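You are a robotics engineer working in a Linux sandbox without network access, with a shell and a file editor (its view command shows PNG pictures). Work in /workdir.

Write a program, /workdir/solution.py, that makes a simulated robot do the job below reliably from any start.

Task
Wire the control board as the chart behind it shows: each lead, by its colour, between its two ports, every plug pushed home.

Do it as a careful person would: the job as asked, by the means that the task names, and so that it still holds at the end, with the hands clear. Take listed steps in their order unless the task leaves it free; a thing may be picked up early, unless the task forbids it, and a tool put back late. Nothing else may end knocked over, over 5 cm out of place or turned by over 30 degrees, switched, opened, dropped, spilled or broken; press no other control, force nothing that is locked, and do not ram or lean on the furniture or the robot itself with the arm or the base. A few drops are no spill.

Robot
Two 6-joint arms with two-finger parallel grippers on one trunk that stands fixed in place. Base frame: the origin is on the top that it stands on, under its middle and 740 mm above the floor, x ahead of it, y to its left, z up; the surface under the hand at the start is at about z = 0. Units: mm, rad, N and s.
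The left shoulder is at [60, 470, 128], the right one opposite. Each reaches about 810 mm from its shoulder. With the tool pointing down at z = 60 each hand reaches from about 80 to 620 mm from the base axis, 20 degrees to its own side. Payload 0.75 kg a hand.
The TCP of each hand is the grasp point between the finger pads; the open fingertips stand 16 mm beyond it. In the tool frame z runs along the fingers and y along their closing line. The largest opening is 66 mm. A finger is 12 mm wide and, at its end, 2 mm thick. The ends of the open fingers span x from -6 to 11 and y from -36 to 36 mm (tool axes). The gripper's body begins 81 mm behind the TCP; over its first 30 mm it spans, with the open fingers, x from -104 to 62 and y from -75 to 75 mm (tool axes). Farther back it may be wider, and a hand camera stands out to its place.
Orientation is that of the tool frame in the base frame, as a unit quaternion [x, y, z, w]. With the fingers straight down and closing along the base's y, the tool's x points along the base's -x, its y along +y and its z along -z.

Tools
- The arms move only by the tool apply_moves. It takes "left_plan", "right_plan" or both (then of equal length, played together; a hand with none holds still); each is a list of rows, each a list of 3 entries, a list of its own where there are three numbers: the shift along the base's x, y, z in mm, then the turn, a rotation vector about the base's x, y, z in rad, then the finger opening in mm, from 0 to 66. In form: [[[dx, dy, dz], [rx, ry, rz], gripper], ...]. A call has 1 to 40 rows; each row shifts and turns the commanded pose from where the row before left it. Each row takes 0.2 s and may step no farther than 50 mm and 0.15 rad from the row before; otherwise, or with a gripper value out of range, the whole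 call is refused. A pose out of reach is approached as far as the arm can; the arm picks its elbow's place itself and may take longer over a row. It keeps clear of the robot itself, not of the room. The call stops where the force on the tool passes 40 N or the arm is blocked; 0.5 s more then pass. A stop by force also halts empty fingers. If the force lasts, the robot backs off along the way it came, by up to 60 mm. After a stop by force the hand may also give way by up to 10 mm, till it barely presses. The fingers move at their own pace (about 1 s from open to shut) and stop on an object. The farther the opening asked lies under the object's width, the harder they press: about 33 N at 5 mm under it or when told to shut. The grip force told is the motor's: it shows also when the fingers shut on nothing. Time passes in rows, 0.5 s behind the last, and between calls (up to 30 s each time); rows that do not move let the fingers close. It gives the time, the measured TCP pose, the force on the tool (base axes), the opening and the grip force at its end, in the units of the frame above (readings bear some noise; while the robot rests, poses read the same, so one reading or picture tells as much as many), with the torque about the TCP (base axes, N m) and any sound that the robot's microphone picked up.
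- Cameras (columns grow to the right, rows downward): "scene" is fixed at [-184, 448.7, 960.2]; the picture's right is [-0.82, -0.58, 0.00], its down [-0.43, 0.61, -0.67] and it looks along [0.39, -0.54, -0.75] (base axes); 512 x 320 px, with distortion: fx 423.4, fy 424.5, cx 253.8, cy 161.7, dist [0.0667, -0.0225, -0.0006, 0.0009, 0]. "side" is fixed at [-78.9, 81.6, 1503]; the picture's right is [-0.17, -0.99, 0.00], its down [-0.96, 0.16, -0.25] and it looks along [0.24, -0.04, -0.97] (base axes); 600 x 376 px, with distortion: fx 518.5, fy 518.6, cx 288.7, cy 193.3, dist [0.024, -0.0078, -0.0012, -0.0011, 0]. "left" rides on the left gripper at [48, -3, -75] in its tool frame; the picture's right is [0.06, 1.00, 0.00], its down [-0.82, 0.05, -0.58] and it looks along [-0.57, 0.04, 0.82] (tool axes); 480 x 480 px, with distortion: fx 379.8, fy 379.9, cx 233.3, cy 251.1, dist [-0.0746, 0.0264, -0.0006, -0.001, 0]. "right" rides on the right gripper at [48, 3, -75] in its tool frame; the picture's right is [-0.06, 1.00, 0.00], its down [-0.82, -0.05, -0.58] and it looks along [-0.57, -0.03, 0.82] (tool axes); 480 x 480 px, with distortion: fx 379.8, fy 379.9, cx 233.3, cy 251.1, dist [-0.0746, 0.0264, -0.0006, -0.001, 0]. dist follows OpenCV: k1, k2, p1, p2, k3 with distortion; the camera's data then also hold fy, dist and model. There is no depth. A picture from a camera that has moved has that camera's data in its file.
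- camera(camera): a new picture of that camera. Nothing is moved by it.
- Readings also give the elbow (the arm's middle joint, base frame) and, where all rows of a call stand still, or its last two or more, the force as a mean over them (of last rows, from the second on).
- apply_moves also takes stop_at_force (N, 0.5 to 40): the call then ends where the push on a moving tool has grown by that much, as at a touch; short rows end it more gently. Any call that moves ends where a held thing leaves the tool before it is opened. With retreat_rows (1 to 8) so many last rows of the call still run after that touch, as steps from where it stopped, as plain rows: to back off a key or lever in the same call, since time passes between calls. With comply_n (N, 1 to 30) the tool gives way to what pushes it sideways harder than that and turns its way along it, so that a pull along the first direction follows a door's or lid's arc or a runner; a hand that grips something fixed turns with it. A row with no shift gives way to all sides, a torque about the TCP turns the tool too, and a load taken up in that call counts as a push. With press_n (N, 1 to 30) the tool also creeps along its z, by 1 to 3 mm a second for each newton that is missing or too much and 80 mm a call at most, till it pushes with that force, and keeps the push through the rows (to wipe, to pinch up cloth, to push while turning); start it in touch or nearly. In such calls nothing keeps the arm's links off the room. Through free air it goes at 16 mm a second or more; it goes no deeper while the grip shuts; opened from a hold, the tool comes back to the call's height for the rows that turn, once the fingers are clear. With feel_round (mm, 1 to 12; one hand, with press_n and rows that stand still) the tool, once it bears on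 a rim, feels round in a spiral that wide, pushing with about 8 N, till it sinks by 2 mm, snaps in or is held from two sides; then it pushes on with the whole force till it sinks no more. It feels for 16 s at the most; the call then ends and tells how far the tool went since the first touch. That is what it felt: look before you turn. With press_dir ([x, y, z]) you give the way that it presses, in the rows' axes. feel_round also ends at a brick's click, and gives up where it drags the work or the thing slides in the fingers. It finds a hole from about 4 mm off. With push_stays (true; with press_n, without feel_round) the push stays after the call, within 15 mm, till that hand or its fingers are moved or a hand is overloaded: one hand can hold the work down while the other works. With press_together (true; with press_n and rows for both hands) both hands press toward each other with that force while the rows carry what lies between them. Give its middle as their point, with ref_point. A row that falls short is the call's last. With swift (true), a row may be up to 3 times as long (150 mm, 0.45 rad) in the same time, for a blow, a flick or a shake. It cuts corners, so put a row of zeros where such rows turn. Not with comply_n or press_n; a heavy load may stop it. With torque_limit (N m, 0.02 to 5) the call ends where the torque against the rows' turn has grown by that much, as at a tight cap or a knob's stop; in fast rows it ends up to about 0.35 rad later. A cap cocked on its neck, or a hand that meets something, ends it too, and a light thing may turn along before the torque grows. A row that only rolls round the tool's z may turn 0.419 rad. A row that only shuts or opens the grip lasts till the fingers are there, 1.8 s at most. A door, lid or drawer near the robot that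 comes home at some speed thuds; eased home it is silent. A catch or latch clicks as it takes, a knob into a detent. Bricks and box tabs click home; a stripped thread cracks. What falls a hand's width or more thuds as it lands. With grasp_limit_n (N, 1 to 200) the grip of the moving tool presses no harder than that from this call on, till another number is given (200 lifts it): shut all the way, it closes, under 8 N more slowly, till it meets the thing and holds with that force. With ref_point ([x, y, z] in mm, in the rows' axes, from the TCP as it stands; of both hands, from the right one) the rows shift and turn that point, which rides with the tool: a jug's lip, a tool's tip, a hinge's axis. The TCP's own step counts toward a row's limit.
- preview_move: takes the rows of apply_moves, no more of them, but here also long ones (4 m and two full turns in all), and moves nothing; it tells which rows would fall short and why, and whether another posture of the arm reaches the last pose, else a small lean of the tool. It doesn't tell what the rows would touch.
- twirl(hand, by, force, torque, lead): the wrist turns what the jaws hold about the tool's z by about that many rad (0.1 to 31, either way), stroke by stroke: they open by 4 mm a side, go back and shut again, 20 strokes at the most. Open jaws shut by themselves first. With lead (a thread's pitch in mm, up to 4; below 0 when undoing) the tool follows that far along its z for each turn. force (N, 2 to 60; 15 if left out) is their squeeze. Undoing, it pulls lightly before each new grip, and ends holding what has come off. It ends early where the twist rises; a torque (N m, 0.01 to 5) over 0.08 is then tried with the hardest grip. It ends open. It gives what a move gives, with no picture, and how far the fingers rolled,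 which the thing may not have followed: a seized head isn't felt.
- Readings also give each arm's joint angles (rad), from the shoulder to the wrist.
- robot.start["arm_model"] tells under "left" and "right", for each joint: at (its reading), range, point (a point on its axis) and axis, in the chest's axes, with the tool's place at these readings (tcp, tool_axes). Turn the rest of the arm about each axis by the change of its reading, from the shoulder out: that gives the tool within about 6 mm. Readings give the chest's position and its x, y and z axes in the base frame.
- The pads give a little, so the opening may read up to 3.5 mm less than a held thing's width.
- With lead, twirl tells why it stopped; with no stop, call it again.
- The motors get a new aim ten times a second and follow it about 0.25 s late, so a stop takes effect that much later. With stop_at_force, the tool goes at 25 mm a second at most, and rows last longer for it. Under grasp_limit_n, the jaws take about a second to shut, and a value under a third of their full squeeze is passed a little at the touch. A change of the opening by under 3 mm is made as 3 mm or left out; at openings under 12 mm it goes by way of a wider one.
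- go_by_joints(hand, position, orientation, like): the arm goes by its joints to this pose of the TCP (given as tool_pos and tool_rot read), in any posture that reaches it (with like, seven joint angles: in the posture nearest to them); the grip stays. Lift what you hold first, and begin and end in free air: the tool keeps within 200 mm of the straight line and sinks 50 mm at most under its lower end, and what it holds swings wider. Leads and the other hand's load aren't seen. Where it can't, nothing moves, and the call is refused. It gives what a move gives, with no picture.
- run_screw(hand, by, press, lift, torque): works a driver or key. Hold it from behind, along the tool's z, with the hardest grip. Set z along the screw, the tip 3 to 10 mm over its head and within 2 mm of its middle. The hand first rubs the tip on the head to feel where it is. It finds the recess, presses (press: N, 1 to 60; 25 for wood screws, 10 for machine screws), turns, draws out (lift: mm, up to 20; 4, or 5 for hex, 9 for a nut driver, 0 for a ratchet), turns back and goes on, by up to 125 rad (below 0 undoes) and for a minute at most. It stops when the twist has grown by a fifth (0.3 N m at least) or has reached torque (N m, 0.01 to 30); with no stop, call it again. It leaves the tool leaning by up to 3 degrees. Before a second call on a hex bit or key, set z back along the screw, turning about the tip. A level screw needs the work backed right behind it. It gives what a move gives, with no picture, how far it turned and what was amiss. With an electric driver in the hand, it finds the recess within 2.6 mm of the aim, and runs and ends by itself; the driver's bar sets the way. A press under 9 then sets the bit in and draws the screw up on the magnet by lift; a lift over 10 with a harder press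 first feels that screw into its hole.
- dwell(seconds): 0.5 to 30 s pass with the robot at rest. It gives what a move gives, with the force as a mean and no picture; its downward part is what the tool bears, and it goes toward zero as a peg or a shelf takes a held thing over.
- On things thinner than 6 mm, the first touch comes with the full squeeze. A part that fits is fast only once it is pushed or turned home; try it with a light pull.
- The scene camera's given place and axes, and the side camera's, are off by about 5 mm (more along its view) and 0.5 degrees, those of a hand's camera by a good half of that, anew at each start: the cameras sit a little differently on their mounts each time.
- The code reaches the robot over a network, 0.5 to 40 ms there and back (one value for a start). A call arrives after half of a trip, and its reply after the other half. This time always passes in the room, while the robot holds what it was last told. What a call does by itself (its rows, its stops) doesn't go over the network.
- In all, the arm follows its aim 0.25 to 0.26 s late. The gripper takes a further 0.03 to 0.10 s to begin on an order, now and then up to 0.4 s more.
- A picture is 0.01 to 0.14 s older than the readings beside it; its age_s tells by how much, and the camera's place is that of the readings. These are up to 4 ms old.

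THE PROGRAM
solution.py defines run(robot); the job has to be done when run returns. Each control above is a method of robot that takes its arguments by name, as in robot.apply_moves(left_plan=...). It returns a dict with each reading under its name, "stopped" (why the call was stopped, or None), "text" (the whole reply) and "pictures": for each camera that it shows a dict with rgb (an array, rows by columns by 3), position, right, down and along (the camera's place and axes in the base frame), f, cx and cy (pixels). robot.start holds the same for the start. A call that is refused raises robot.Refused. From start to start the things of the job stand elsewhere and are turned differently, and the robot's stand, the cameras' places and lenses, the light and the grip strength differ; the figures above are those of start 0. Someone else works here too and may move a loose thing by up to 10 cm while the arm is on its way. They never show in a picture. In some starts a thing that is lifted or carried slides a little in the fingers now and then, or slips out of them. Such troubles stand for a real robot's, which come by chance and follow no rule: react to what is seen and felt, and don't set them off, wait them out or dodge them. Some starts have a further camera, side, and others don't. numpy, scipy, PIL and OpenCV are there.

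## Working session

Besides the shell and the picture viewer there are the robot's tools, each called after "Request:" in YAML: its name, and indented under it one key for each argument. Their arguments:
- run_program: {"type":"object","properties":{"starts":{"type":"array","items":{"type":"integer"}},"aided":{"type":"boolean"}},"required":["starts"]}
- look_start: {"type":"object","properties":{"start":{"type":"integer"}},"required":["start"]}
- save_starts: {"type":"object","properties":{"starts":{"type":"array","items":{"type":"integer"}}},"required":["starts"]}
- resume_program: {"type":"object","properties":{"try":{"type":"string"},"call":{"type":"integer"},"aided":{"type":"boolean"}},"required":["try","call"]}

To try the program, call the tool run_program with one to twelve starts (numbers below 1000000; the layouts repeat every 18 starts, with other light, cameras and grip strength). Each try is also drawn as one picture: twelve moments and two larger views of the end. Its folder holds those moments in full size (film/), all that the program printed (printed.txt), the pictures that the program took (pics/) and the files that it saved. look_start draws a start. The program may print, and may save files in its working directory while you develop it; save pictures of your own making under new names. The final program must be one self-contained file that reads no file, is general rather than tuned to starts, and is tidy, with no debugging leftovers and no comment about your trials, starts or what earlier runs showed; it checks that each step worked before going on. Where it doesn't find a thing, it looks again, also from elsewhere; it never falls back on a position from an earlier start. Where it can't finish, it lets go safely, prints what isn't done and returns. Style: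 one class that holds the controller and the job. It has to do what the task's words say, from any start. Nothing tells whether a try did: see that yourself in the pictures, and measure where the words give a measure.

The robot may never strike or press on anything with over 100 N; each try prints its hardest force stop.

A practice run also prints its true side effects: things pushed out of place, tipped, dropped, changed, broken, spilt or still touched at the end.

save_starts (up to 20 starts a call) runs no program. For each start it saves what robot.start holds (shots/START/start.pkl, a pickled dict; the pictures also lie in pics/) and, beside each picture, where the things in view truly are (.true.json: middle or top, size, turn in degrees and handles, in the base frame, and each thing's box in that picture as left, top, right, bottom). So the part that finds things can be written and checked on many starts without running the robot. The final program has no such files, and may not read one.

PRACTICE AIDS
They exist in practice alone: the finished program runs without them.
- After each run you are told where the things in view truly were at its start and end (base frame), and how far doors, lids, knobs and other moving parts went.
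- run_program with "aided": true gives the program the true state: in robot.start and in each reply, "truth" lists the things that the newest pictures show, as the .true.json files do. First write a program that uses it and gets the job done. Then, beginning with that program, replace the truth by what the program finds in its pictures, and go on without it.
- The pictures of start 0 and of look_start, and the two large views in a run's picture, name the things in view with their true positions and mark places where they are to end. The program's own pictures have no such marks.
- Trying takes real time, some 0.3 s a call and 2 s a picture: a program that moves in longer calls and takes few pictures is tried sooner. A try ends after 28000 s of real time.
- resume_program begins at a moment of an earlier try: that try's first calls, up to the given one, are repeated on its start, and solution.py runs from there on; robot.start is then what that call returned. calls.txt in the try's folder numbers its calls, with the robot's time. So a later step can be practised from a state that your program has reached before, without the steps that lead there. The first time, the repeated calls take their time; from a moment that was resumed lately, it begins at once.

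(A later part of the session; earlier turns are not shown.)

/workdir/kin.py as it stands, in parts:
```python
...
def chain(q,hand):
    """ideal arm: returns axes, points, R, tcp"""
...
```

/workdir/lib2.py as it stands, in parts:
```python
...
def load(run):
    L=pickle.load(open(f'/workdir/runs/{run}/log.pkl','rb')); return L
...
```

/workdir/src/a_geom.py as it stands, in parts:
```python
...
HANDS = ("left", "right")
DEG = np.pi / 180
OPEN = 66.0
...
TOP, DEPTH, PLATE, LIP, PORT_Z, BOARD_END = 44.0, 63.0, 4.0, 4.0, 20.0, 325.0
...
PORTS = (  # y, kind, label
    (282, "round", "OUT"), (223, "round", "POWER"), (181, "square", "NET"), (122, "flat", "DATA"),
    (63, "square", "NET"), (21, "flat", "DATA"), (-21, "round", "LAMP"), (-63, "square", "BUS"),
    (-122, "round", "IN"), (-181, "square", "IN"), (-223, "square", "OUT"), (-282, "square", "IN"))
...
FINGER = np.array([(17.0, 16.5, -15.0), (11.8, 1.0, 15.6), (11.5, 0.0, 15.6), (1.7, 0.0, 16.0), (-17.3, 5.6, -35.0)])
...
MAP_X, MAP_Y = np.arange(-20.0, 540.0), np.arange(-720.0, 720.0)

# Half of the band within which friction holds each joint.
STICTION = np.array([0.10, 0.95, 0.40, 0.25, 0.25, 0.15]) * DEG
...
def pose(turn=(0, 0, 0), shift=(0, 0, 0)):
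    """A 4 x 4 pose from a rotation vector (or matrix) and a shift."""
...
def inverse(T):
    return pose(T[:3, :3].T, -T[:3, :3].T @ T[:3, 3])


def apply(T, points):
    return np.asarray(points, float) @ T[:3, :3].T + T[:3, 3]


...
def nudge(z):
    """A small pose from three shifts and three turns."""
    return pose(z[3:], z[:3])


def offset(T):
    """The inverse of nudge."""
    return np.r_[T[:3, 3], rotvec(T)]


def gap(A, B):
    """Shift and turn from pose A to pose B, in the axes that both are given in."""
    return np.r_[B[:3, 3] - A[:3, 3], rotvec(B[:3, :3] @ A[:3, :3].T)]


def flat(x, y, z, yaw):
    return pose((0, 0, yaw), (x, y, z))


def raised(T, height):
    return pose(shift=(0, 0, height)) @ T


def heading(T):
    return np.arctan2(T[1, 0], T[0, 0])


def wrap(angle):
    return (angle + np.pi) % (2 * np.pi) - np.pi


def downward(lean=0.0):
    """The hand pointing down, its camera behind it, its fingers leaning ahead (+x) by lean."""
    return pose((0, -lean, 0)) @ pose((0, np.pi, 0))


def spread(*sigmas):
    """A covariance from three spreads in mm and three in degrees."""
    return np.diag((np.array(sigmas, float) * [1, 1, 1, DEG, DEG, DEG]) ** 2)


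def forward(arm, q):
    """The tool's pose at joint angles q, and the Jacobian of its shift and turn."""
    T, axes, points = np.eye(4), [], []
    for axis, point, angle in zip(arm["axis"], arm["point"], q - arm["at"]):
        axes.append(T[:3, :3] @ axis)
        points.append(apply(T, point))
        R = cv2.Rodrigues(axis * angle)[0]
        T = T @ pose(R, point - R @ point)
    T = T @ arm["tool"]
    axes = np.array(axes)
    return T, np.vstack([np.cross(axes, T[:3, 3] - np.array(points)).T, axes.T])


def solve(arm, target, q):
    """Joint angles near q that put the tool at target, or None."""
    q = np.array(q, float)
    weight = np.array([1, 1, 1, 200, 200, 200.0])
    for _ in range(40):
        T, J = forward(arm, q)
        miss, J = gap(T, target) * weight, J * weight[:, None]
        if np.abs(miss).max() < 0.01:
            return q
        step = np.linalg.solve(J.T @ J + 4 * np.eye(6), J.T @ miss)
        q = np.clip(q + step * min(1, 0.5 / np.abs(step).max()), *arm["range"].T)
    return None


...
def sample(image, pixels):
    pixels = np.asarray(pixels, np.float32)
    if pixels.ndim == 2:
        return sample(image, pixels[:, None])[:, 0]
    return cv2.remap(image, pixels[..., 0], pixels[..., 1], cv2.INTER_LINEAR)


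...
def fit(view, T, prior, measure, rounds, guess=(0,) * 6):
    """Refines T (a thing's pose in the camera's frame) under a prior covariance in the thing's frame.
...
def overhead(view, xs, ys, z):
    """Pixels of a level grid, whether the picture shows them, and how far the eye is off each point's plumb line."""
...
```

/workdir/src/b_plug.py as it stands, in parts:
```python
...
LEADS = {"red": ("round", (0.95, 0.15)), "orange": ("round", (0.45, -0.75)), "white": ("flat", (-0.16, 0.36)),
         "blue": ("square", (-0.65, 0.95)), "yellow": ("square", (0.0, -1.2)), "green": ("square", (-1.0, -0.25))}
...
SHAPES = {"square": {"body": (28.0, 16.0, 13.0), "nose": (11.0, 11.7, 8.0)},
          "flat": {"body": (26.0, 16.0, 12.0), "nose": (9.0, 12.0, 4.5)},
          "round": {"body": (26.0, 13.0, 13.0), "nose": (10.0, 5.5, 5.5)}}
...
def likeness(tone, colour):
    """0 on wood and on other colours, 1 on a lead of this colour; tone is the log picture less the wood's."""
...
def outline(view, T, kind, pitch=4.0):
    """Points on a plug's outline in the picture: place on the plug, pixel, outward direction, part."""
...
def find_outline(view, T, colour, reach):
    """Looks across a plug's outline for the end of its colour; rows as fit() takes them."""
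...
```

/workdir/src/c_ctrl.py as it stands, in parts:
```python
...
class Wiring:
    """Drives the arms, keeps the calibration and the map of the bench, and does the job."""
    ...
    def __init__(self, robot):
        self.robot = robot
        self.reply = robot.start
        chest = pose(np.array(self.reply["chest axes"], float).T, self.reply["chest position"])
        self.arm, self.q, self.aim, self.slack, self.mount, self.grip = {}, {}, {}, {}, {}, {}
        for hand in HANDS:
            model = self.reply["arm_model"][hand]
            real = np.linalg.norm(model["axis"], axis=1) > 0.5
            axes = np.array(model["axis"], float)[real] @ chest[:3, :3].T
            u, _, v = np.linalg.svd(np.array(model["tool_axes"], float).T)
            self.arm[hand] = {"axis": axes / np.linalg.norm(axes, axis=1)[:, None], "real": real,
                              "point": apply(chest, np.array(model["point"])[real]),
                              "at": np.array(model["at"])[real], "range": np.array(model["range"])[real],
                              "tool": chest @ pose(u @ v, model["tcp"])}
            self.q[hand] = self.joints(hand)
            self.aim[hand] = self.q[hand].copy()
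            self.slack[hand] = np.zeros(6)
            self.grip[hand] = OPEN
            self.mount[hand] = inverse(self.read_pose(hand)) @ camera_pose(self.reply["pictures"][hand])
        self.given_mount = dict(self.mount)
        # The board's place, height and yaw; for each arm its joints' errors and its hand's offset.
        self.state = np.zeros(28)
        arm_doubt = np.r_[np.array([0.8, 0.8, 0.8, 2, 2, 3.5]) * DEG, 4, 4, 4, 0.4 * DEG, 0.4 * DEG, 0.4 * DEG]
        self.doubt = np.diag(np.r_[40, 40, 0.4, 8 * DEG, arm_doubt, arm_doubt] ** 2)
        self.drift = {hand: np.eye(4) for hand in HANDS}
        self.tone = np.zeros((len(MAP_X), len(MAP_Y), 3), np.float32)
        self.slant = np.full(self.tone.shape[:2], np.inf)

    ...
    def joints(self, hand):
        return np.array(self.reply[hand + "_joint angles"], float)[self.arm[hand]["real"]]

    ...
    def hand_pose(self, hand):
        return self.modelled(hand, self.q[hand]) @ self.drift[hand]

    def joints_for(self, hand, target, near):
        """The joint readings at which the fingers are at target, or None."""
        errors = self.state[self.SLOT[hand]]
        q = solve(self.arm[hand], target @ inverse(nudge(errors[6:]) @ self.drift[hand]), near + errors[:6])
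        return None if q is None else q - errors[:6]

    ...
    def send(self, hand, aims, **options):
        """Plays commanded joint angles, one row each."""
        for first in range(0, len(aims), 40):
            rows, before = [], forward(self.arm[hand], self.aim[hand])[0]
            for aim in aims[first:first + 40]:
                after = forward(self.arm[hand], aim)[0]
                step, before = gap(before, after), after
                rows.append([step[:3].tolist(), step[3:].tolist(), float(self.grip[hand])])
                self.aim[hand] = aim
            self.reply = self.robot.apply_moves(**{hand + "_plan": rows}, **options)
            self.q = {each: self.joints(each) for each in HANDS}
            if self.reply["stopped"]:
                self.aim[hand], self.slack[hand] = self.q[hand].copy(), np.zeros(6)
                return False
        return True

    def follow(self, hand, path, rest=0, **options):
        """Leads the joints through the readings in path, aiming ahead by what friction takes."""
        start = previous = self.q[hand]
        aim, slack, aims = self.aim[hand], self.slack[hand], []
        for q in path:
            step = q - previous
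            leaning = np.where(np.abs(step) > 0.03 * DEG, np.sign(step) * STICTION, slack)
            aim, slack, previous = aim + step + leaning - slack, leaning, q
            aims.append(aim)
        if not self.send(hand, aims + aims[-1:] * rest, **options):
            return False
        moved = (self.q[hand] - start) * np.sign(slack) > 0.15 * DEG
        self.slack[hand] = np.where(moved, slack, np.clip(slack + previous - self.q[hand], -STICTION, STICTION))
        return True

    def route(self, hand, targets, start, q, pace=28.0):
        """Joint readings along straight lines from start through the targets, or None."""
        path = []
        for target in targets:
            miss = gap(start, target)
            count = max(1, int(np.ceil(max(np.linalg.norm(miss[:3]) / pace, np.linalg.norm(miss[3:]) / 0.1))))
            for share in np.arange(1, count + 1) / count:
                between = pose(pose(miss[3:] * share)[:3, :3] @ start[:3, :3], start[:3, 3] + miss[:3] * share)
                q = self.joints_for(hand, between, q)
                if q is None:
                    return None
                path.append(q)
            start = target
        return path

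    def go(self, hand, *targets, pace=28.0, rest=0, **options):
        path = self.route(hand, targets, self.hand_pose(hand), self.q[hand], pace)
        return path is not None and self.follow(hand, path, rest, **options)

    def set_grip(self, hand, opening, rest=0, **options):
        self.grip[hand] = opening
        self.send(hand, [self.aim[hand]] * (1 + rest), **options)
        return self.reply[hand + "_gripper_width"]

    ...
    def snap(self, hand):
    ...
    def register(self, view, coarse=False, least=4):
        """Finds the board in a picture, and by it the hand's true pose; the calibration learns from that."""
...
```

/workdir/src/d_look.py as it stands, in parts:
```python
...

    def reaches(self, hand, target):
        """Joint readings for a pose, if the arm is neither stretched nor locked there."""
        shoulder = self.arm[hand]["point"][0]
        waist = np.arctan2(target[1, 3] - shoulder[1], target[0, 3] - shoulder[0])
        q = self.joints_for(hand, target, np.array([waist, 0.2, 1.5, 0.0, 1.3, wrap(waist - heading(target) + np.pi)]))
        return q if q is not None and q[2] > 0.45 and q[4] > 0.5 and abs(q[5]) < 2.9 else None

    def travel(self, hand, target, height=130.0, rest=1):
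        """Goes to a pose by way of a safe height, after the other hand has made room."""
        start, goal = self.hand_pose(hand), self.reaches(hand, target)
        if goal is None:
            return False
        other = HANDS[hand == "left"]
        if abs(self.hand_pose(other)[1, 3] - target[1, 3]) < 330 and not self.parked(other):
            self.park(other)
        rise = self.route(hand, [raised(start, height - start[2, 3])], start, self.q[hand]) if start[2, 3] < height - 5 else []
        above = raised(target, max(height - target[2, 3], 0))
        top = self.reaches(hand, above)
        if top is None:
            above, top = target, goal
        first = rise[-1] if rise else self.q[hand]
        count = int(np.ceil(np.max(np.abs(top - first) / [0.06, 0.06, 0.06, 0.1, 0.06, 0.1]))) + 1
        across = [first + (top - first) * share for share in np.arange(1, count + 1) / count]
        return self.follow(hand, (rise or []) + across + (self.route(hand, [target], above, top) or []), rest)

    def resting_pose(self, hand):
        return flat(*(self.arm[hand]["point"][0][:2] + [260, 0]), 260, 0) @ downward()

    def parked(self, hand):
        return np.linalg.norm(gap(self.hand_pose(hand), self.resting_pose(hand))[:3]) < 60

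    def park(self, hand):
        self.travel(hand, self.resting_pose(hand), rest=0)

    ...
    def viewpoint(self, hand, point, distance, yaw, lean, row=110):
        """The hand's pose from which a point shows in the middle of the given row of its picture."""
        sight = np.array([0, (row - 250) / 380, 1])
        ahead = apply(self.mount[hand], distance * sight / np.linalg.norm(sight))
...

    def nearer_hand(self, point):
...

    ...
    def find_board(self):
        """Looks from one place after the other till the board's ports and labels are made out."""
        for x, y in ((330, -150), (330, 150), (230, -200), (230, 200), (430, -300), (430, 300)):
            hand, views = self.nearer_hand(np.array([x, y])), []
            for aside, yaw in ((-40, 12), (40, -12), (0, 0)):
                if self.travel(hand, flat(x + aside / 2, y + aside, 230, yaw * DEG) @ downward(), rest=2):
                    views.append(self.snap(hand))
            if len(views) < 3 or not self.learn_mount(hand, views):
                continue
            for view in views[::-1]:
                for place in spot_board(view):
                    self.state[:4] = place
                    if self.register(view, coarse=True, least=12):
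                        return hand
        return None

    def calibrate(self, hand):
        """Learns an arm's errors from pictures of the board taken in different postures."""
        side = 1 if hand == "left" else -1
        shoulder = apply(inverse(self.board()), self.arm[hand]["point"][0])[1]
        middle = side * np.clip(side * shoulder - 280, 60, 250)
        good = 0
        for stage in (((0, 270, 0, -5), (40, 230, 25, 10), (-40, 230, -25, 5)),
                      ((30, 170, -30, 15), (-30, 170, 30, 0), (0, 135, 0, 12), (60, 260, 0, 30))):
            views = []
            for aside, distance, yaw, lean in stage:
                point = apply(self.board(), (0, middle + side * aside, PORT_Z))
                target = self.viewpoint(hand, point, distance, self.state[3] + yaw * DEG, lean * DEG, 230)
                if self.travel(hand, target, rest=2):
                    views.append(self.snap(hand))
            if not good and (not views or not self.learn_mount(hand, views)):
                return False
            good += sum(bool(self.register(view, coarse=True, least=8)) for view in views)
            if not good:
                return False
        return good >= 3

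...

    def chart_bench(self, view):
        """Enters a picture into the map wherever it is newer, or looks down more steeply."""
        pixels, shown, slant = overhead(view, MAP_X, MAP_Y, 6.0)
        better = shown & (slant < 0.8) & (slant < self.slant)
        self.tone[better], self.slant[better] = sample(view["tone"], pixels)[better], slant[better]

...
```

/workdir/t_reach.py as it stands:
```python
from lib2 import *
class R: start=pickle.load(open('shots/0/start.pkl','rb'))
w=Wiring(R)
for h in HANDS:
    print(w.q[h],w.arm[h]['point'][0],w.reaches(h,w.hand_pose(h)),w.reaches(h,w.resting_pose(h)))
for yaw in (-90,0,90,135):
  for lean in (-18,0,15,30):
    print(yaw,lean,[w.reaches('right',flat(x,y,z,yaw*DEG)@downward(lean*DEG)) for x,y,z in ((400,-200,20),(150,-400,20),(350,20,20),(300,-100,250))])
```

View /workdir/v/a.png

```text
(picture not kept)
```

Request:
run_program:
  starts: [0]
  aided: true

```text
start 0: the program ran to its end; ended at 6 s after 42 calls; force stops 0; side effects: none; picture: runs/007_start0/film.png
truly, at the start (base frame, mm): red lead middle [329.0, -38.0, 3.0]; red plug middle [325.0, 93.0, 6.0], turned 2.0 degrees; red plug middle [333.0, -168.0, 6.0], turned -178.0 degrees; blue lead middle [178.0, -41.0, 3.0]; blue plug middle [159.0, 90.0, 7.0], turned 8.0 degrees; blue plug middle [197.0, -172.0, 7.0], turned -172.0 degrees; white lead middle [378.0, -72.0, 3.0]; white plug middle [366.0, 58.0, 6.0], turned 5.0 degrees; white plug middle [389.0, -202.0, 6.0], turned -175.0 degrees; orange lead middle [346.0, -389.0, 3.0]; orange plug middle [346.0, -259.0, 6.0], turned 0.0 degrees; orange plug middle [345.0, -520.0, 6.0], turned 180.0 degrees; yellow lead middle [248.0, -290.0, 3.0]; yellow plug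 middle [250.0, -158.0, 7.0], turned -1.0 degrees; yellow plug middle [246.0, -423.0, 7.0], turned 179.0 degrees; green lead middle [305.0, -408.0, 3.0]
truly, at the end (base frame, mm): red lead middle [329.0, -38.0, 3.0]; red plug middle [325.0, 93.0, 6.0], turned 2.0 degrees; red plug middle [333.0, -168.0, 6.0], turned -178.0 degrees; blue lead middle [178.0, -41.0, 3.0]; blue plug middle [159.0, 90.0, 7.0], turned 8.0 degrees; blue plug middle [197.0, -172.0, 7.0], turned -172.0 degrees; white lead middle [378.0, -72.0, 3.0]; white plug middle [366.0, 58.0, 6.0], turned 5.0 degrees; white plug middle [389.0, -202.0, 6.0], turned -175.0 degrees; orange lead middle [346.0, -389.0, 3.0]; orange plug middle [346.0, -259.0, 6.0], turned 0.0 degrees; orange plug middle [345.0, -520.0, 6.0], turned 180.0 degrees; yellow lead middle [248.0, -290.0, 3.0]; yellow plug middle [250.0, -158.0, 7.0], turned -1.0 degrees; yellow plug middle [246.0, -423.0, 7.0], turned 179.0 degrees; green lead middle [305.0, -408.0, 3.0]
```

```bash
cd /workdir; cat runs/007_start0/out.txt | cut -c1-900
```

```text
left 200 20 0 1.35 left hand would fall short: row 19, 20, 21, 22, 23, 24, 25, 26, 27, 28, 29, 30, 31, 32, 33, 34, 35 (row 19: the arm would meet the robot's body; short
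left 200 20 90 1.35 
left 200 200 0 1.35 
left 200 200 90 1.35 
left 280 20 0 1.35 left hand would fall short: row 19, 20, 21, 22, 23, 24, 25, 26, 27, 28, 29, 30, 31, 32, 33, 34, 35 (row 19: the arm would meet the robot's body; short
left 280 20 90 1.35 
left 280 200 0 1.35 
left 280 200 90 1.35 
left 360 20 0 1.35 left hand would fall short: row 19, 20, 21, 22, 23, 24, 25, 26, 27, 28, 29, 30, 31, 32, 33, 34, 35 (row 19: the arm would meet the robot's body; short
left 360 20 90 1.35 
left 360 200 0 1.35 
left 360 200 90 1.35 
left 440 20 0 1.35 left hand would fall short: row 19, 20, 21, 22, 23, 24, 25, 26, 27, 28, 29, 30, 31, 32, 33, 34, 35 (row 19: the arm would meet the robot's body; short
left 440 20 90 1.35 
left 440 200 0 1.35 
left 440 200 90 1.35 
left 520 20 0 1.35 left hand would fall short: row 19, 20, 21, 22, 23, 24, 25, 26, 27, 28, 29, 30, 31, 32, 33, 34, 35 (row 19: the arm would meet the robot's body; short
left 520 20 90 1.35 
left 520 200 0 1.35 
left 520 200 90 1.35 
right 200 20 0 1.35 right hand would fall short: row 19, 20, 21, 22, 23, 24, 25, 26, 27, 28, 29, 30, 31, 32, 33, 34, 35 (row 19: the arm would meet the robot's body; shor
right 200 20 90 1.38 
right 200 200 0 1.35 
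right 200 200 90 1.38 
right 280 20 0 1.35 right hand would fall short: row 19, 20, 21, 22, 23, 24, 25, 26, 27, 28, 29, 30, 31, 32, 33, 34, 35 (row 19: the arm would meet the robot's body; shor
right 280 20 90 1.35 
right 280 200 0 1.35 
right 280 200 90 1.35 
right 360 20 0 1.35 right hand would fall short: row 19, 20, 21, 22, 23, 24, 25, 26, 27, 28, 29, 30, 31, 32, 33, 34, 35 (row 19: the arm would meet the robot's body; shor
right 360 20 90 1.35 
right 360 200 0 1.35 
right 360 200 90 1.35 
right 440 20 0 1.35 right hand would fall short: row 19, 20, 21, 22, 23, 24, 25, 26, 27, 28, 29, 30, 31, 32, 33, 34, 35 (row 19: the arm would meet the robot's body; shor
right 440 20 90 1.35 
right 440 200 0 1.35 
right 440 200 90 1.35 
right 520 20 0 1.35 right hand would fall short: row 19, 20, 21, 22, 23, 24, 25, 26, 27, 28, 29, 30, 31, 32, 33, 34, 35 (row 19: the arm would meet the robot's body; shor
right 520 20 90 1.35 
right 520 200 0 1.35 
right 520 200 90 1.35 
{'stopped': None, 'text': "right hand would fall short: row 19, 20, 21, 22, 23, 24, 25, 26, 27, 28, 29, 30, 31, 32, 33, 34, 35 (row 19: the arm would meet the robot's body; short by 5.0 mm and 0.017 rad; no clear posture reaches the last pose from here)", 'right hand would fall short': "row 19, 20, 21, 22, 23, 24, 25, 26, 27, 28, 29, 30, 31, 32, 33, 34, 35 (row 19: the arm would meet the robot's body; short by 5.0 mm and 0.017 rad; no clear posture reaches the last pose from here)", 'truth': [{'name': 'red lead', 'centre': [329.0, -38.0, 3.0], 'corners': [[325.0, 71.0, 6.0], [333.0, -147.0, 6.0], [333.0, -147.0, 6.0], [325.0, 71.0, 6.0]], 'top_z': 6.0}, {'name': 'red plug', 'centre': [325.0, 93.0, 6.0], 'size': [13.0, 13.0, 48.0], 'yaw': 2.0, 'tilt': 90, 'foot_top_z': [0.0, 13.0]}, {'name': 'red plug', 'centre': [333.0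, -168.0, 6.0], 'size': [13.0, 13.0, 48.0], 'yaw': -178.0, 'tilt': 90,
```

```bash
cd /workdir; python3 - <<'E'
s=open('src/c_ctrl.py').read()
s=s.replace('''            if self.reply["stopped"]:
''','''            if self.reply["stopped"] or "out of reach" in self.reply["text"]:
''')
a=s.index("    def route(self"); b=s.index("    def go(self")
s=s[:a]+'''    def strain(self, hand, q):
        """Above 0 where a posture comes too near the trunk, a wall beside the bench or a joint's end."""
        arm, side = self.arm[hand], 1 if hand == "left" else -1
        elbow = apply(chain(arm, q)[2], arm["point"][2])
        room = max(side * arm["point"][0][1] + 20, side * self.state[1] + BOARD_END + ELBOW_ROOM if self.located else 0)
        return max(q[0] - 1.29, (side * elbow[1] - room) / 300, 0.4 - q[2], q[2] - 2.95, 0.45 - q[4], q[4] - 2.12,
                   abs(q[5]) - 2.95, -0.9 - q[0])

    def route(self, hand, targets, start, q, pace=28.0):
        """Joint readings along straight lines from start through the targets, or None."""
        path, allowed = [], max(self.strain(hand, q), 0) + 0.02
        for target in targets:
            miss = gap(start, target)
            count = max(1, int(np.ceil(max(np.linalg.norm(miss[:3]) / pace, np.linalg.norm(miss[3:]) / 0.1))))
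            for share in np.arange(1, count + 1) / count:
                between = pose(pose(miss[3:] * share)[:3, :3] @ start[:3, :3], start[:3, 3] + miss[:3] * share)
                q = self.joints_for(hand, between, q)
                if q is None or self.strain(hand, q) > allowed:
                    return None
                path.append(q)
            start = target
        return path

'''+s[b:]
s=s.replace("        self.drift = {hand: np.eye(4) for hand in HANDS}\n","        self.drift = {hand: np.eye(4) for hand in HANDS}\n        self.located = False\n")
s=s.replace('''            rows, before = [], forward(self.arm[hand], self.aim[hand])[0]
            for aim in aims[first:first + 40]:
''','''            rows, before = [], forward(self.arm[hand], self.aim[hand])[0]
            for aim in aims[first:first + 40]:
''')
s=s.replace('''            aims.append(aim)
''','''            last = aims[-1] if aims else self.aim[hand]
            jump = gap(*(forward(self.arm[hand], each)[0] for each in (last, aim)))
            if np.linalg.norm(jump[:3]) > 48 or np.linalg.norm(jump[3:]) > 0.145:
                aims.append((last + aim) / 2)
            aims.append(aim)
''')
open('src/c_ctrl.py','w').write(s)

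s=open('src/a_geom.py').read()
a=s.index("def forward(arm, q):"); b=s.index("def solve(")
s=s[:a]+'''def chain(arm, q):
    """How each joint's axis, and last the tool, is displaced at joint angles q."""
    links = [np.eye(4)]
    for axis, point, angle in zip(arm["axis"], arm["point"], q - arm["at"]):
        R = cv2.Rodrigues(axis * angle)[0]
        links.append(links[-1] @ pose(R, point - R @ point))
    return np.array(links)


def forward(arm, q):
    """The tool's pose at joint angles q, and the Jacobian of its shift and turn."""
    links = chain(arm, q)
    T = links[-1] @ arm["tool"]
    axes, points = (np.einsum("nij,nj->ni", links[:-1, :3, :3], arm[key]) for key in ("axis", "point"))
    return T, np.vstack([np.cross(axes, T[:3, 3] - points - links[:-1, :3, 3]).T, axes.T])


'''+s[b:]
s=s.replace("# Half of the band","# A wall may stand beside the bench: the elbows go no farther than this past the board's ends.\nELBOW_ROOM = 170.0\n\n# Half of the band")
open('src/a_geom.py','w').write(s)

s=open('src/d_look.py').read()
a=s.index("    def reaches("); b=s.index("    def parked(")
s=s[:a]+'''    def reaches(self, hand, target):
        """Joint readings for a pose, if the arm can take it without strain."""
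        shoulder, side = self.arm[hand]["point"][0], 1 if hand == "left" else -1
        wrist = apply(target, (0, 0, -200))
        waist = np.arctan2(wrist[1] - shoulder[1], wrist[0] - shoulder[0])
        if np.hypot(*wrist[:2]) < 170 or np.hypot(*apply(target, (-104, 0, -95))[:2]) < 85:
            return None
        q = self.joints_for(hand, target, np.array([-side * waist, 0.2, 1.5, 0.0, 1.3,
                                                    -side * wrap(waist - heading(target) + np.pi)]))
        return q if q is not None and self.strain(hand, q) < 0 else None

    def travel(self, hand, target, height=110.0, rest=1):
        """Goes to a pose by way of a safe height, after the other hand has made room."""
        other = HANDS[hand == "left"]
        if abs(self.hand_pose(other)[1, 3] - target[1, 3]) < 330 and not self.parked(other):
            self.park(other)
        start = self.hand_pose(hand)
        rise, above = (raised(end, max(height - end[2, 3], 0)) for end in (start, target))
        middle = flat(*(self.arm[hand]["point"][0][:2] * [1, 0.55] + [270, 0]), max(height, 160), 0) @ downward()
        for stations in ([rise, above], [rise, pose(middle[:3, :3], (rise[:3, 3] + above[:3, 3]) / 2), above],
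                         [rise, middle, above], [raised(start, 30), middle, raised(target, 30)]):
            path = self.route(hand, stations + [target], start, self.q[hand])
            if path is not None:
                return self.follow(hand, path, rest)
        return False

    def resting_pose(self, hand):
        return flat(*(self.arm[hand]["point"][0][:2] * [1, 0.85] + [270, 0]), 240, 0) @ downward()

'''+s[b:]
s=s.replace('''                    if self.register(view, coarse=True, least=12):
''','''                    if self.register(view, coarse=True, least=12):
                        self.located = True
''')
s=s.replace("if self.travel(hand, target, rest=2):\n                    views","if self.reaches(hand, target) is not None and self.travel(hand, target, rest=2):\n                    views")
s=s.replace("(60, 260, 0, 30)","(0, 260, -15 * side, 25)")
a=s.index("    def chart_bench(")
s=s[:a]+'''    def chart_bench(self, view, steepest=0.8):
        """Enters a picture into the map wherever it is newer, or looks down more steeply."""
        pixels, shown, slant = overhead(view, MAP_X, MAP_Y, 6.0)
        better = shown & (slant < steepest) & (slant < self.slant)
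        self.tone[better], self.slant[better] = sample(view["tone"], pixels)[better], slant[better]

    def forget(self):
        """Lets new pictures replace what the map holds."""
        self.slant[np.isfinite(self.slant)] = 9.0

    def overlook(self, point, distance=330.0):
        """Takes a picture of the bench round a point, with whichever hand gets there."""
        first = self.nearer_hand(point)
        for lean, row in ((-18, 150), (-8, 150), (0, 190), (10, 220)):
            for hand in (first, HANDS[first == "left"]):
                for yaw in np.array([0, 45, 90, 135, -45, -90, 170]) * (-DEG if hand == "left" else DEG):
                    target = self.viewpoint(hand, (*point[:2], 0), distance, yaw, lean * DEG, row)
                    if self.reaches(hand, target) is not None:
                        self.grip[hand] = OPEN
                        if self.travel(hand, target, rest=2):
                            view = self.snap(hand)
                            self.chart_bench(view)
                            return view
        return None

    def lead_map(self, colour):
        """Where the map shows a lead's colour on the bench before the board."""
        board = inverse(self.board())
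        before = board[0, 0] * MAP_X[:, None] + board[0, 1] * MAP_Y + board[0, 3] < -LIP - 2
        return (likeness(self.tone, colour) * before).astype(np.float32)
'''
open('src/d_look.py','w').write(s)
E
cat >> src/b_plug.py <<'E'


def map_pixels(points):
    return np.stack([points[..., 1] - MAP_Y[0], points[..., 0] - MAP_X[0]], -1)


def grid(xs, ys):
    return np.array([(x, y) for x in xs for y in ys], float)


def spot_plugs(like, kind):
    """Plugs lying on the map of a lead's colour, best first, as scores and poses."""
    (length, width, height), nose = SHAPES[kind]["body"], SHAPES[kind]["nose"][0]
    half, middle = width / 2, np.linspace(3 - length, -3, 6)
    patches = ((1.0, grid(middle, (2 - half, 0, half - 2))),
               (0.35, grid(-length - np.array([4, 8, 12, 16]), (0,))),
               (-0.6, grid(middle, (-half - 5, half + 5))),
               (-0.25, grid(-length - np.array([5, 9]), (-half - 1, half + 1))),
               (-0.2, grid(np.array([3, 6]), (-half, half))),
               (-0.35, grid(nose + np.array([4, 8]), (-2, 0, 2))))
    points = np.vstack([patch for _, patch in patches]) + [length / 2, 0]
    weights = np.concatenate([np.full(len(patch), weight / len(patch)) for weight, patch in patches])
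    tried = (points[None] + grid(np.arange(-9, 10, 1.5), np.arange(-3, 3.1, 1.5))[:, None]) @ [1, 1j]
    yaws = np.arange(0, 360, 6) * DEG
    tried = (tried[None] * np.exp(1j * yaws)[:, None, None]).reshape(-1, len(points))
    thick = cv2.GaussianBlur(like, (0, 0), 4.0)
    found = []
    for _ in range(14):
        i, j = np.unravel_index(thick.argmax(), thick.shape)
        if thick[i, j] < 0.5:
            break
        cv2.circle(thick, (int(j), int(i)), 14, 0, -1)
        score = sample(like, np.stack([tried.imag + j, tried.real + i], -1)) @ weights
        best = score.argmax()
        yaw = yaws[best * len(yaws) // len(score)]
        front = tried[best, 0] - np.exp(1j * yaw) * ((points[0] - [length / 2, 0]) @ [1, 1j])
        found.append((score[best], flat(MAP_X[i] + front.real, MAP_Y[j] + front.imag, height / 2, yaw)))
    plugs = []
    for score, T in sorted(found, key=lambda each: -each[0]):
        if score > 0.7 and all(np.linalg.norm(body_middle(T) - body_middle(other)) > 13 for _, other in plugs):
            plugs.append((score, T))
    return plugs


def body_middle(T):
    return apply(T, (-13.5, 0, 0))
E
cat > t_det.py <<'E'
from lib2 import *
import time
class R: start=pickle.load(open('shots/0/start.pkl','rb'))
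w=Wiring(R)
for s in range(12):
    m=pickle.load(open(f'runs/006_start{s}/map.pkl','rb')); w.tone=m['tone'].astype(np.float32); w.state=m['state']
    tr=load(f'006_start{s}')[0][2]['truth']; t0=time.time(); out=[]
    for c,(kind,_) in LEADS.items():
        o=c[0]+':'
        for sc,T in spot_plugs(w.lead_map(c),kind):
            t=[t for t in tr if t['name']==c+' plug']
            if t:
                cen=apply(T,(SHAPES[kind]['nose'][0]-t[0]['size'][2]/2,0,0)); t=min(t,key=lambda t:np.linalg.norm(t['centre']-cen))
                o+=f" {sc:.2f}({np.linalg.norm((t['centre']-cen)[:2]):.0f},{np.degrees(wrap(heading(T)-(t['yaw']+90)*DEG)):.0f})"
            else: o+=f' {sc:.2f}'
        out.append(o)
    print(s,*out,f'{time.time()-t0:.1f}s')
E
python3 t_det.py; python3 t_reach.py | head -2
```

```text
0 r: 1.34(3,-2) 1.33(3,-2) o: 1.21(3,-6) 1.10(5,-6) w: 1.30(4,-5) 1.16(4,1) 0.80(251,43) b: 1.33(2,-2) 1.31(4,-2) 0.83(65,-152) y: 1.34(7,-5) 1.32(3,1) 0.78(104,-17) 0.77(77,-161) g: 1.30 1.29 0.7s
1 r: 1.34(2,-1) o: 1.20(3,-10) 1.12(10,-4) w: 1.17(9,-14) 0.70(111,-32) b: 1.33(4,-6) y: 1.11(7,-2) g: 1.32 1.30 0.84 0.7s
2 r: 1.33(7,-5) 1.33(6,1) o: 1.30(3,-5) 1.20(6,-5) w: 1.33(5,-3) 1.33(8,-3) 1.03(214,-93) 0.85(143,-153) b: 1.32(4,-1) 1.31(7,-7) 0.74(33,173) y: 1.33(6,-4) 1.11(6,-4) g: 1.35 1.31 0.7s
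3 r: 1.33(7,-8) 1.33(7,-2) o: 1.05(7,-6) 0.99(8,-6) w: 1.31(5,-1) 1.30(5,-1) 0.97(399,-139) 0.96(332,65) 0.84(386,53) 0.78(369,53) b: 1.33(4,-4) 1.32(4,-4) y: 1.08(4,-6) 0.89(10,-6) g: 1.32 1.29 0.7s
4 r: 1.34(2,-2) 1.31(3,-1) o: 1.24(2,-5) 1.14(2,-5) w: 1.32(1,0) 1.28(4,0) 0.91(247,-84) 0.91(173,-132) b: 1.33(2,-1) 1.32(1,-1) 0.78(74,-163) y: 1.18(5,-7) 1.01(4,-7) g: 1.35 1.31 0.7s
5 r: 1.34(0,-1) 1.32(4,-1) o: 1.25(7,-3) 1.25(4,-3) w: 1.34(5,-4) 1.30(1,-4) 1.16(254,104) 1.02(251,-88) 0.84(353,2) b: 1.32(7,-5) 0.92(0,-11) 0.80(18,163) y: 1.26(9,0) 1.11(6,-6) 0.91(20,0) g: 1.30 1.27 0.8s
6 r: 1.34(2,-1) 1.33(3,-1) o: 1.31(2,-4) 1.14(4,-4) w: 1.29(2,1) 1.29(4,1) 1.09(291,-89) 0.98(358,43) 0.88(343,-119) 0.81(326,-131) b: 1.35(4,-2) 1.32(2,-2) y: 1.28(4,-1) 1.19(2,-7) g: 1.31 1.31 0.7s
7 r: 1.34(3,-4) 1.33(1,-4) o: 1.27(2,-5) 1.13(1,-5) w: 1.32(2,-1) 1.30(3,-1) 1.06(348,-151) 0.90(325,11) 0.84(196,-127) b: 1.32(3,-1) 1.31(2,-7) 0.80(113,-13) y: 1.32(2,0) 1.24(5,-6) g: 1.35 1.27 0.8s
8 r: 1.34(5,-1) 1.32(5,-1) o: 1.15(5,-2) 1.10(3,-5) w: 1.31(5,-4) 1.31(3,-4) 1.18(220,-88) 0.88(136,-154) b: 1.32(4,-2) 1.27(1,-2) y: 1.28(3,-6) 1.12(4,-6) g: 1.26 1.23 0.7s
9 r: 1.32(6,-5) 1.32(5,-5) o: 1.27(3,-4) 1.06(2,-7) w: 1.35(5,-1) 1.30(5,-7) 1.03(336,11) 0.90(331,-175) 0.73(194,-145) b: 1.33(4,-3) y: 1.22(3,-6) 1.13(6,6) 0.90(44,-174) 0.82(24,162) 0.82(131,-12) g: 1.32 1.31 0.7s
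10 r: 1.35(2,-1) 1.34(3,-2) o: 1.16(2,-7) 1.12(3,-1) w: 1.35(3,-3) 1.20(1,-3) 0.94(325,-93) b: 1.34(2,0) 1.32(3,0) 0.71(104,-18) y: 1.07(2,-10) 0.99(8,-4) g: 1.25 1.22 0.7s
11 r: 1.34(5,-5) 1.34(2,-5) o: 1.25(7,-7) 1.08(9,-7) w: 1.33(6,-5) 1.32(4,-5) 0.97(318,67) 0.94(371,31) 0.93(376,-143) 0.80(356,55) 0.75(354,61) b: 1.34(3,-3) 1.32(2,-3) y: 1.30(5,1) 1.27(7,-5) g: 1.33 1.27 0.7s
[-0.   -0.04  1.38  0.    1.81 -0.  ] [ 60.01 470.12  80.  ] [-0.   -0.04  1.38  0.    1.81 -0.  ] [ 0.26 -0.26  1.81  0.    1.59  0.25]
[ 0.34 -0.24  1.58 -0.    1.81  0.33] [  60.39 -469.88   80.  ] [ 0.34 -0.24  1.58 -0.    1.81  0.33] [ 0.26 -0.26  1.81  0.    1.59  0.25]
```

```bash
cd /workdir; cat >> src/b_plug.py <<'E'


def fit_plug(view, T, colour, prior, rounds):
    """Refines a plug's pose in the camera's frame; also gives the share of its body's outline that was found."""
    z, _, _ = fit(view, T, prior, lambda T, reach: find_outline(view, T, colour, reach), rounds)
    T = T @ nudge(z)
    expected, found = outline(view, T, LEADS[colour][0]), find_outline(view, T, colour, 2)
    if len(found) == 0:
        return T, 0.0
    ends = expected[:, None, 3:5] + expected[:, None, 5:7] * np.array([-2.0, 2.0])[:, None]
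    visible = np.sum((expected[:, 7] == 0) & (sample(view["free"], ends).min(1) > 0.99))
    return T, np.sum(found[:, 6 + 2] == 0) / max(visible, 12)


def grip_on(kind, lean, tilt=0.0, along=18.0):
    """The hand's pose in the frame of a lying plug, the fingertips just off the bench."""
    width, height = SHAPES[kind]["body"][1:]
    lowest = 1.0 - height / 2 + abs(np.sin(tilt)) * (width / 2 + 5)
    return pose((tilt, 0, 0), (-along, 0, lowest)) @ downward(lean) @ pose(shift=-FINGER[2])
E
sed -i 's/found\[:, 6 + 2\]/found[:, 8]/' src/b_plug.py
cat > src/x_dev.py <<'E'


import pickle as _pickle, time as _time
np.set_printoptions(suppress=True, linewidth=220, precision=1)
_out = open('out.txt', 'w', buffering=1)
class Tap:
    """development only: records every call"""
    def __init__(self, robot):
        self._r = robot; self.start = robot.start; self.Refused = robot.Refused; self.log = [('start', {}, self.slim(robot.start))]; self.truth = robot.start.get('truth'); Tap.me = self
    def slim(self, r):
        r = dict(r); r['pictures'] = {c: dict(p, rgb=cv2.imencode('.png', p['rgb'])[1]) for c, p in r.get('pictures', {}).items()}; return r
    def __getattr__(self, name):
        def call(**kw):
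            r = getattr(self._r, name)(**kw); self.log.append((name, kw, self.slim(r)))
            if r.get('truth'): self.truth = r['truth']
            t = [l for l in r['text'].split('\n') if not l.startswith(('left_', 'right_', 'chest', 't:', 'left joints allow', 'right joints allow', 'stops so far', 'hardest', 'taken', 'picture'))]
            if t and name != 'camera': say('      !!', t)
            return r
        return call
    def save(self): _pickle.dump(self.log, open('log.pkl', 'wb'))
def say(*a): print(f'[{len(Tap.me.log)-1}]', *a, file=_out)
def degs(z): return np.r_[z[:3], np.degrees(z[3:])]
def note(**kw): Tap.me.log[-1][2].setdefault('note', {}).update(kw)
def tplug(name, near):
    c = [t for t in Tap.me.truth or [] if t['name'] == name + ' plug']
    if not c: return np.eye(4), 0
    t = min(c, key=lambda t: np.hypot(*(np.array(t['centre'][:2]) - near[:2])))
    return flat(*t['centre'], (t['yaw'] + 90) * DEG) @ pose(shift=(t['size'][2] / 2 - SHAPES[LEADS[name][0]]['nose'][0], 0, 0)), t['tilt']
_snap = Wiring.snap
def _snap2(self, h):
    v = _snap(self, h); note(eye=v['eye'], mount=self.mount[h], board=self.board(), state=self.state.copy(), aim=self.aim[h].copy()); return v
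Wiring.snap = _snap2
E
cat > src/e4.py <<'E'
LEAN=15*DEG
def settle(w,h,T,n=3,tol=.8,**kw):
    for k in range(n):
        w.go(h,T,**kw); e=degs(gap(T,w.hand_pose(h)))
        if np.linalg.norm(e[:3])<tol: break
    return e
def pick(w,h,col,P):
    kind=LEADS[col][0]; G=grip_on(kind,LEAN); w.grip[h]=40
    T=w.viewpoint(h,body_middle(P),140,heading(P),LEAN,105)
    if not w.travel(h,T,rest=2): say('no travel'); return None
    v=w.snap(h); w.forget(); w.chart_bench(v,1.2)
    c=[(np.linalg.norm(body_middle(X)-body_middle(P)),X) for s,X in spot_plugs(w.lead_map(col),kind)]
    if not c or min(d for d,_ in c)>40: say('lost'); return None
    P=min(c,key=lambda e:e[0])[1]
    X,q=fit_plug(v,inverse(v['eye'])@P,col,spread(4,3,1.5,2,2,8),(14,8,4,2.5)); note(plug=X,col=col,stage='hover'); say('hover',q.round(2),degs(offset(inverse(P)@v['eye']@X))); P=v['eye']@X
    if q<.5: return None
    w.grip[h]=SHAPES[kind]['body'][1]+12
    for up in (16,0):
        L=flat(*P[:2,3],SHAPES[kind]['body'][2]/2,heading(P))
        e=settle(w,h,raised(L@G,up),n=3 if up==0 else 1,pace=10,rest=1)
        v=w.snap(h); X,q=fit_plug(v,inverse(v['eye'])@P,col,spread(3,3,2,2,2,3),(10,5,2.5)); note(plug=X,col=col,stage=f'up{up}'); P=v['eye']@X
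        say('up',up,e,q.round(2),degs(offset(inverse(L)@P)),w.reply[h+'_force'])
    before=inverse(w.hand_pose(h))@P
    wd=w.set_grip(h,0); w.go(h,raised(w.hand_pose(h),40),rest=1)
    v=w.snap(h); Z=offset(G@before); Z[[1,3,5]]=0; H=inverse(G)@nudge(Z)
    X,q=fit_plug(v,inverse(w.mount[h])@H,col,spread(2,.4,2,1,2,1),(10,5,2.5)); note(plug=X,col=col,stage='held'); H=w.mount[h]@X
    say('held',wd,w.reply[h+'_gripper_width'],q.round(2),degs(Z),degs(offset(G@H)))
    return H if q>.4 else None
def insert(w,h,col,H,port):
    kind=LEADS[col][0]; nose=SHAPES[kind]['nose'][0]
    Q=lambda: w.board()@pose(shift=(0,PORTS[port][0],PORT_Z)); at=lambda d: Q()@pose(shift=(-nose-d,0,0))@inverse(H)
    tip=lambda: degs(offset(inverse(Q())@w.hand_pose(h)@H@pose(shift=(nose,0,0))))
    def true():
        T,t=tplug(col,Q()[:3,3]); return degs(offset(inverse(Q())@T@pose(shift=(nose,0,0))))[[0,1,2,5]],t
    if not w.travel(h,raised(at(45),6),height=65): say('no way'); return False
    v=w.snap(h); n=w.register(v); X,q=fit_plug(v,inverse(w.mount[h])@H,col,spread(2,.3,1,1,2,1),(10,5,2.5)); note(plug=X,col=col,stage='carried')
    say('carried',n,q.round(2),degs(offset(inverse(H)@w.mount[h]@X))); H=w.mount[h]@X
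    for d in (12,3):
        settle(w,h,at(d),n=2,pace=8,rest=1); v=w.snap(h); n=w.register(v); X,q=fit_plug(v,inverse(w.mount[h])@H,col,spread(2,.3,1,1,2,1),(5,2.5)); note(plug=X,col=col,stage=f'd{d}',eye2=v['eye'])
        say('at',d,n,tip(),q.round(2),degs(offset(inverse(H)@w.mount[h]@X)),true(),w.reply[h+'_force'])
    settle(w,h,at(1.5),n=3,pace=8); say('start',tip(),w.reply[h+'_force'])
    w.reply=w.robot.apply_moves(**{h+'_plan':[[[0,0,0],[0,0,0],0]]*3},press_n=22,press_dir=list(Q()[:3,0]),feel_round=3); w.q={k:w.joints(k) for k in HANDS}; w.aim[h]=w.q[h].copy(); w.slack[h]*=0
    say('felt',tip(),w.reply[h+'_force'],w.reply[h+'_gripper_width'])
    v=w.snap(h); n=w.register(v); X,q=fit_plug(v,inverse(w.mount[h])@H,col,spread(3,.3,2,1,5,1),(10,5,2.5)); note(plug=X,col=col,stage='felt',eye2=v['eye'])
    say('seen',n,tip(),q.round(2),degs(offset(inverse(H)@w.mount[h]@X)),true())
    w.set_grip(h,26); say('opened',tip(),w.reply[h+'_force']); w.go(h,raised(pose(shift=(-10,0,0))@w.hand_pose(h),40),rest=1); v=w.snap(h); note(col=col,stage='end',port=port)
    say('END',col,port,true())
def job(tap):
    w=Wiring(tap)
    for h in HANDS: w.park(h)
    first=w.find_board(); say('found',first,w.state[:4])
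    for h in (first,HANDS[first=='left']):
        say('calib',h,w.calibrate(h),np.degrees(w.state[w.SLOT[h]][:6]),degs(w.state[w.SLOT[h]][6:]),degs(offset(inverse(w.given_mount[h])@w.mount[h])))
    for col,ports in (('white',(3,5)),('orange',(6,8)),('green',(10,11)),('red',(0,1))):
        kind=LEADS[col][0]; sg=1 if col in ('white','red') else -1; done=[]
        for port in ports:
            w.forget()
            for y in (50,200,330)[::sg]: w.overlook(apply(w.board(),(-100,sg*y,0)))
            c=[X for s,X in spot_plugs(w.lead_map(col),kind) if s>1 and all(np.linalg.norm(body_middle(X)-apply(w.board(),(-14,PORTS[p][0],6)))>25 for p in done)][:2-len(done)]
            if not c: say('none',col); continue
            P=max(c,key=lambda X:X[1,3]); G=grip_on(kind,LEAN); Q=w.board()@pose(shift=(0,PORTS[port][0],PORT_Z))
            hs=[h for h in HANDS if all(w.reaches(h,T) is not None for T in (P@G,raised(P@G,60),Q@G,Q@pose(shift=(-55,0,45))@G))]
            if not hs: say('unreachable',col,port); break
            h=max(hs,key=lambda h:w.reaches(h,Q@G)[2]); say('PLUG',col,port,h,P[:2,3],w.reaches(h,Q@G))
            H=pick(w,h,col,P)
            if H is None: w.set_grip(h,40); continue
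            insert(w,h,col,H,port); done.append(port)
    for h in HANDS: w.park(h)
def run(robot):
    tap=Tap(robot)
    try: job(tap)
    finally: tap.save()
E
cat src/a_geom.py src/b_plug.py src/c_ctrl.py src/d_look.py src/x_dev.py src/e4.py > solution.py
```

```text
(no output)
```

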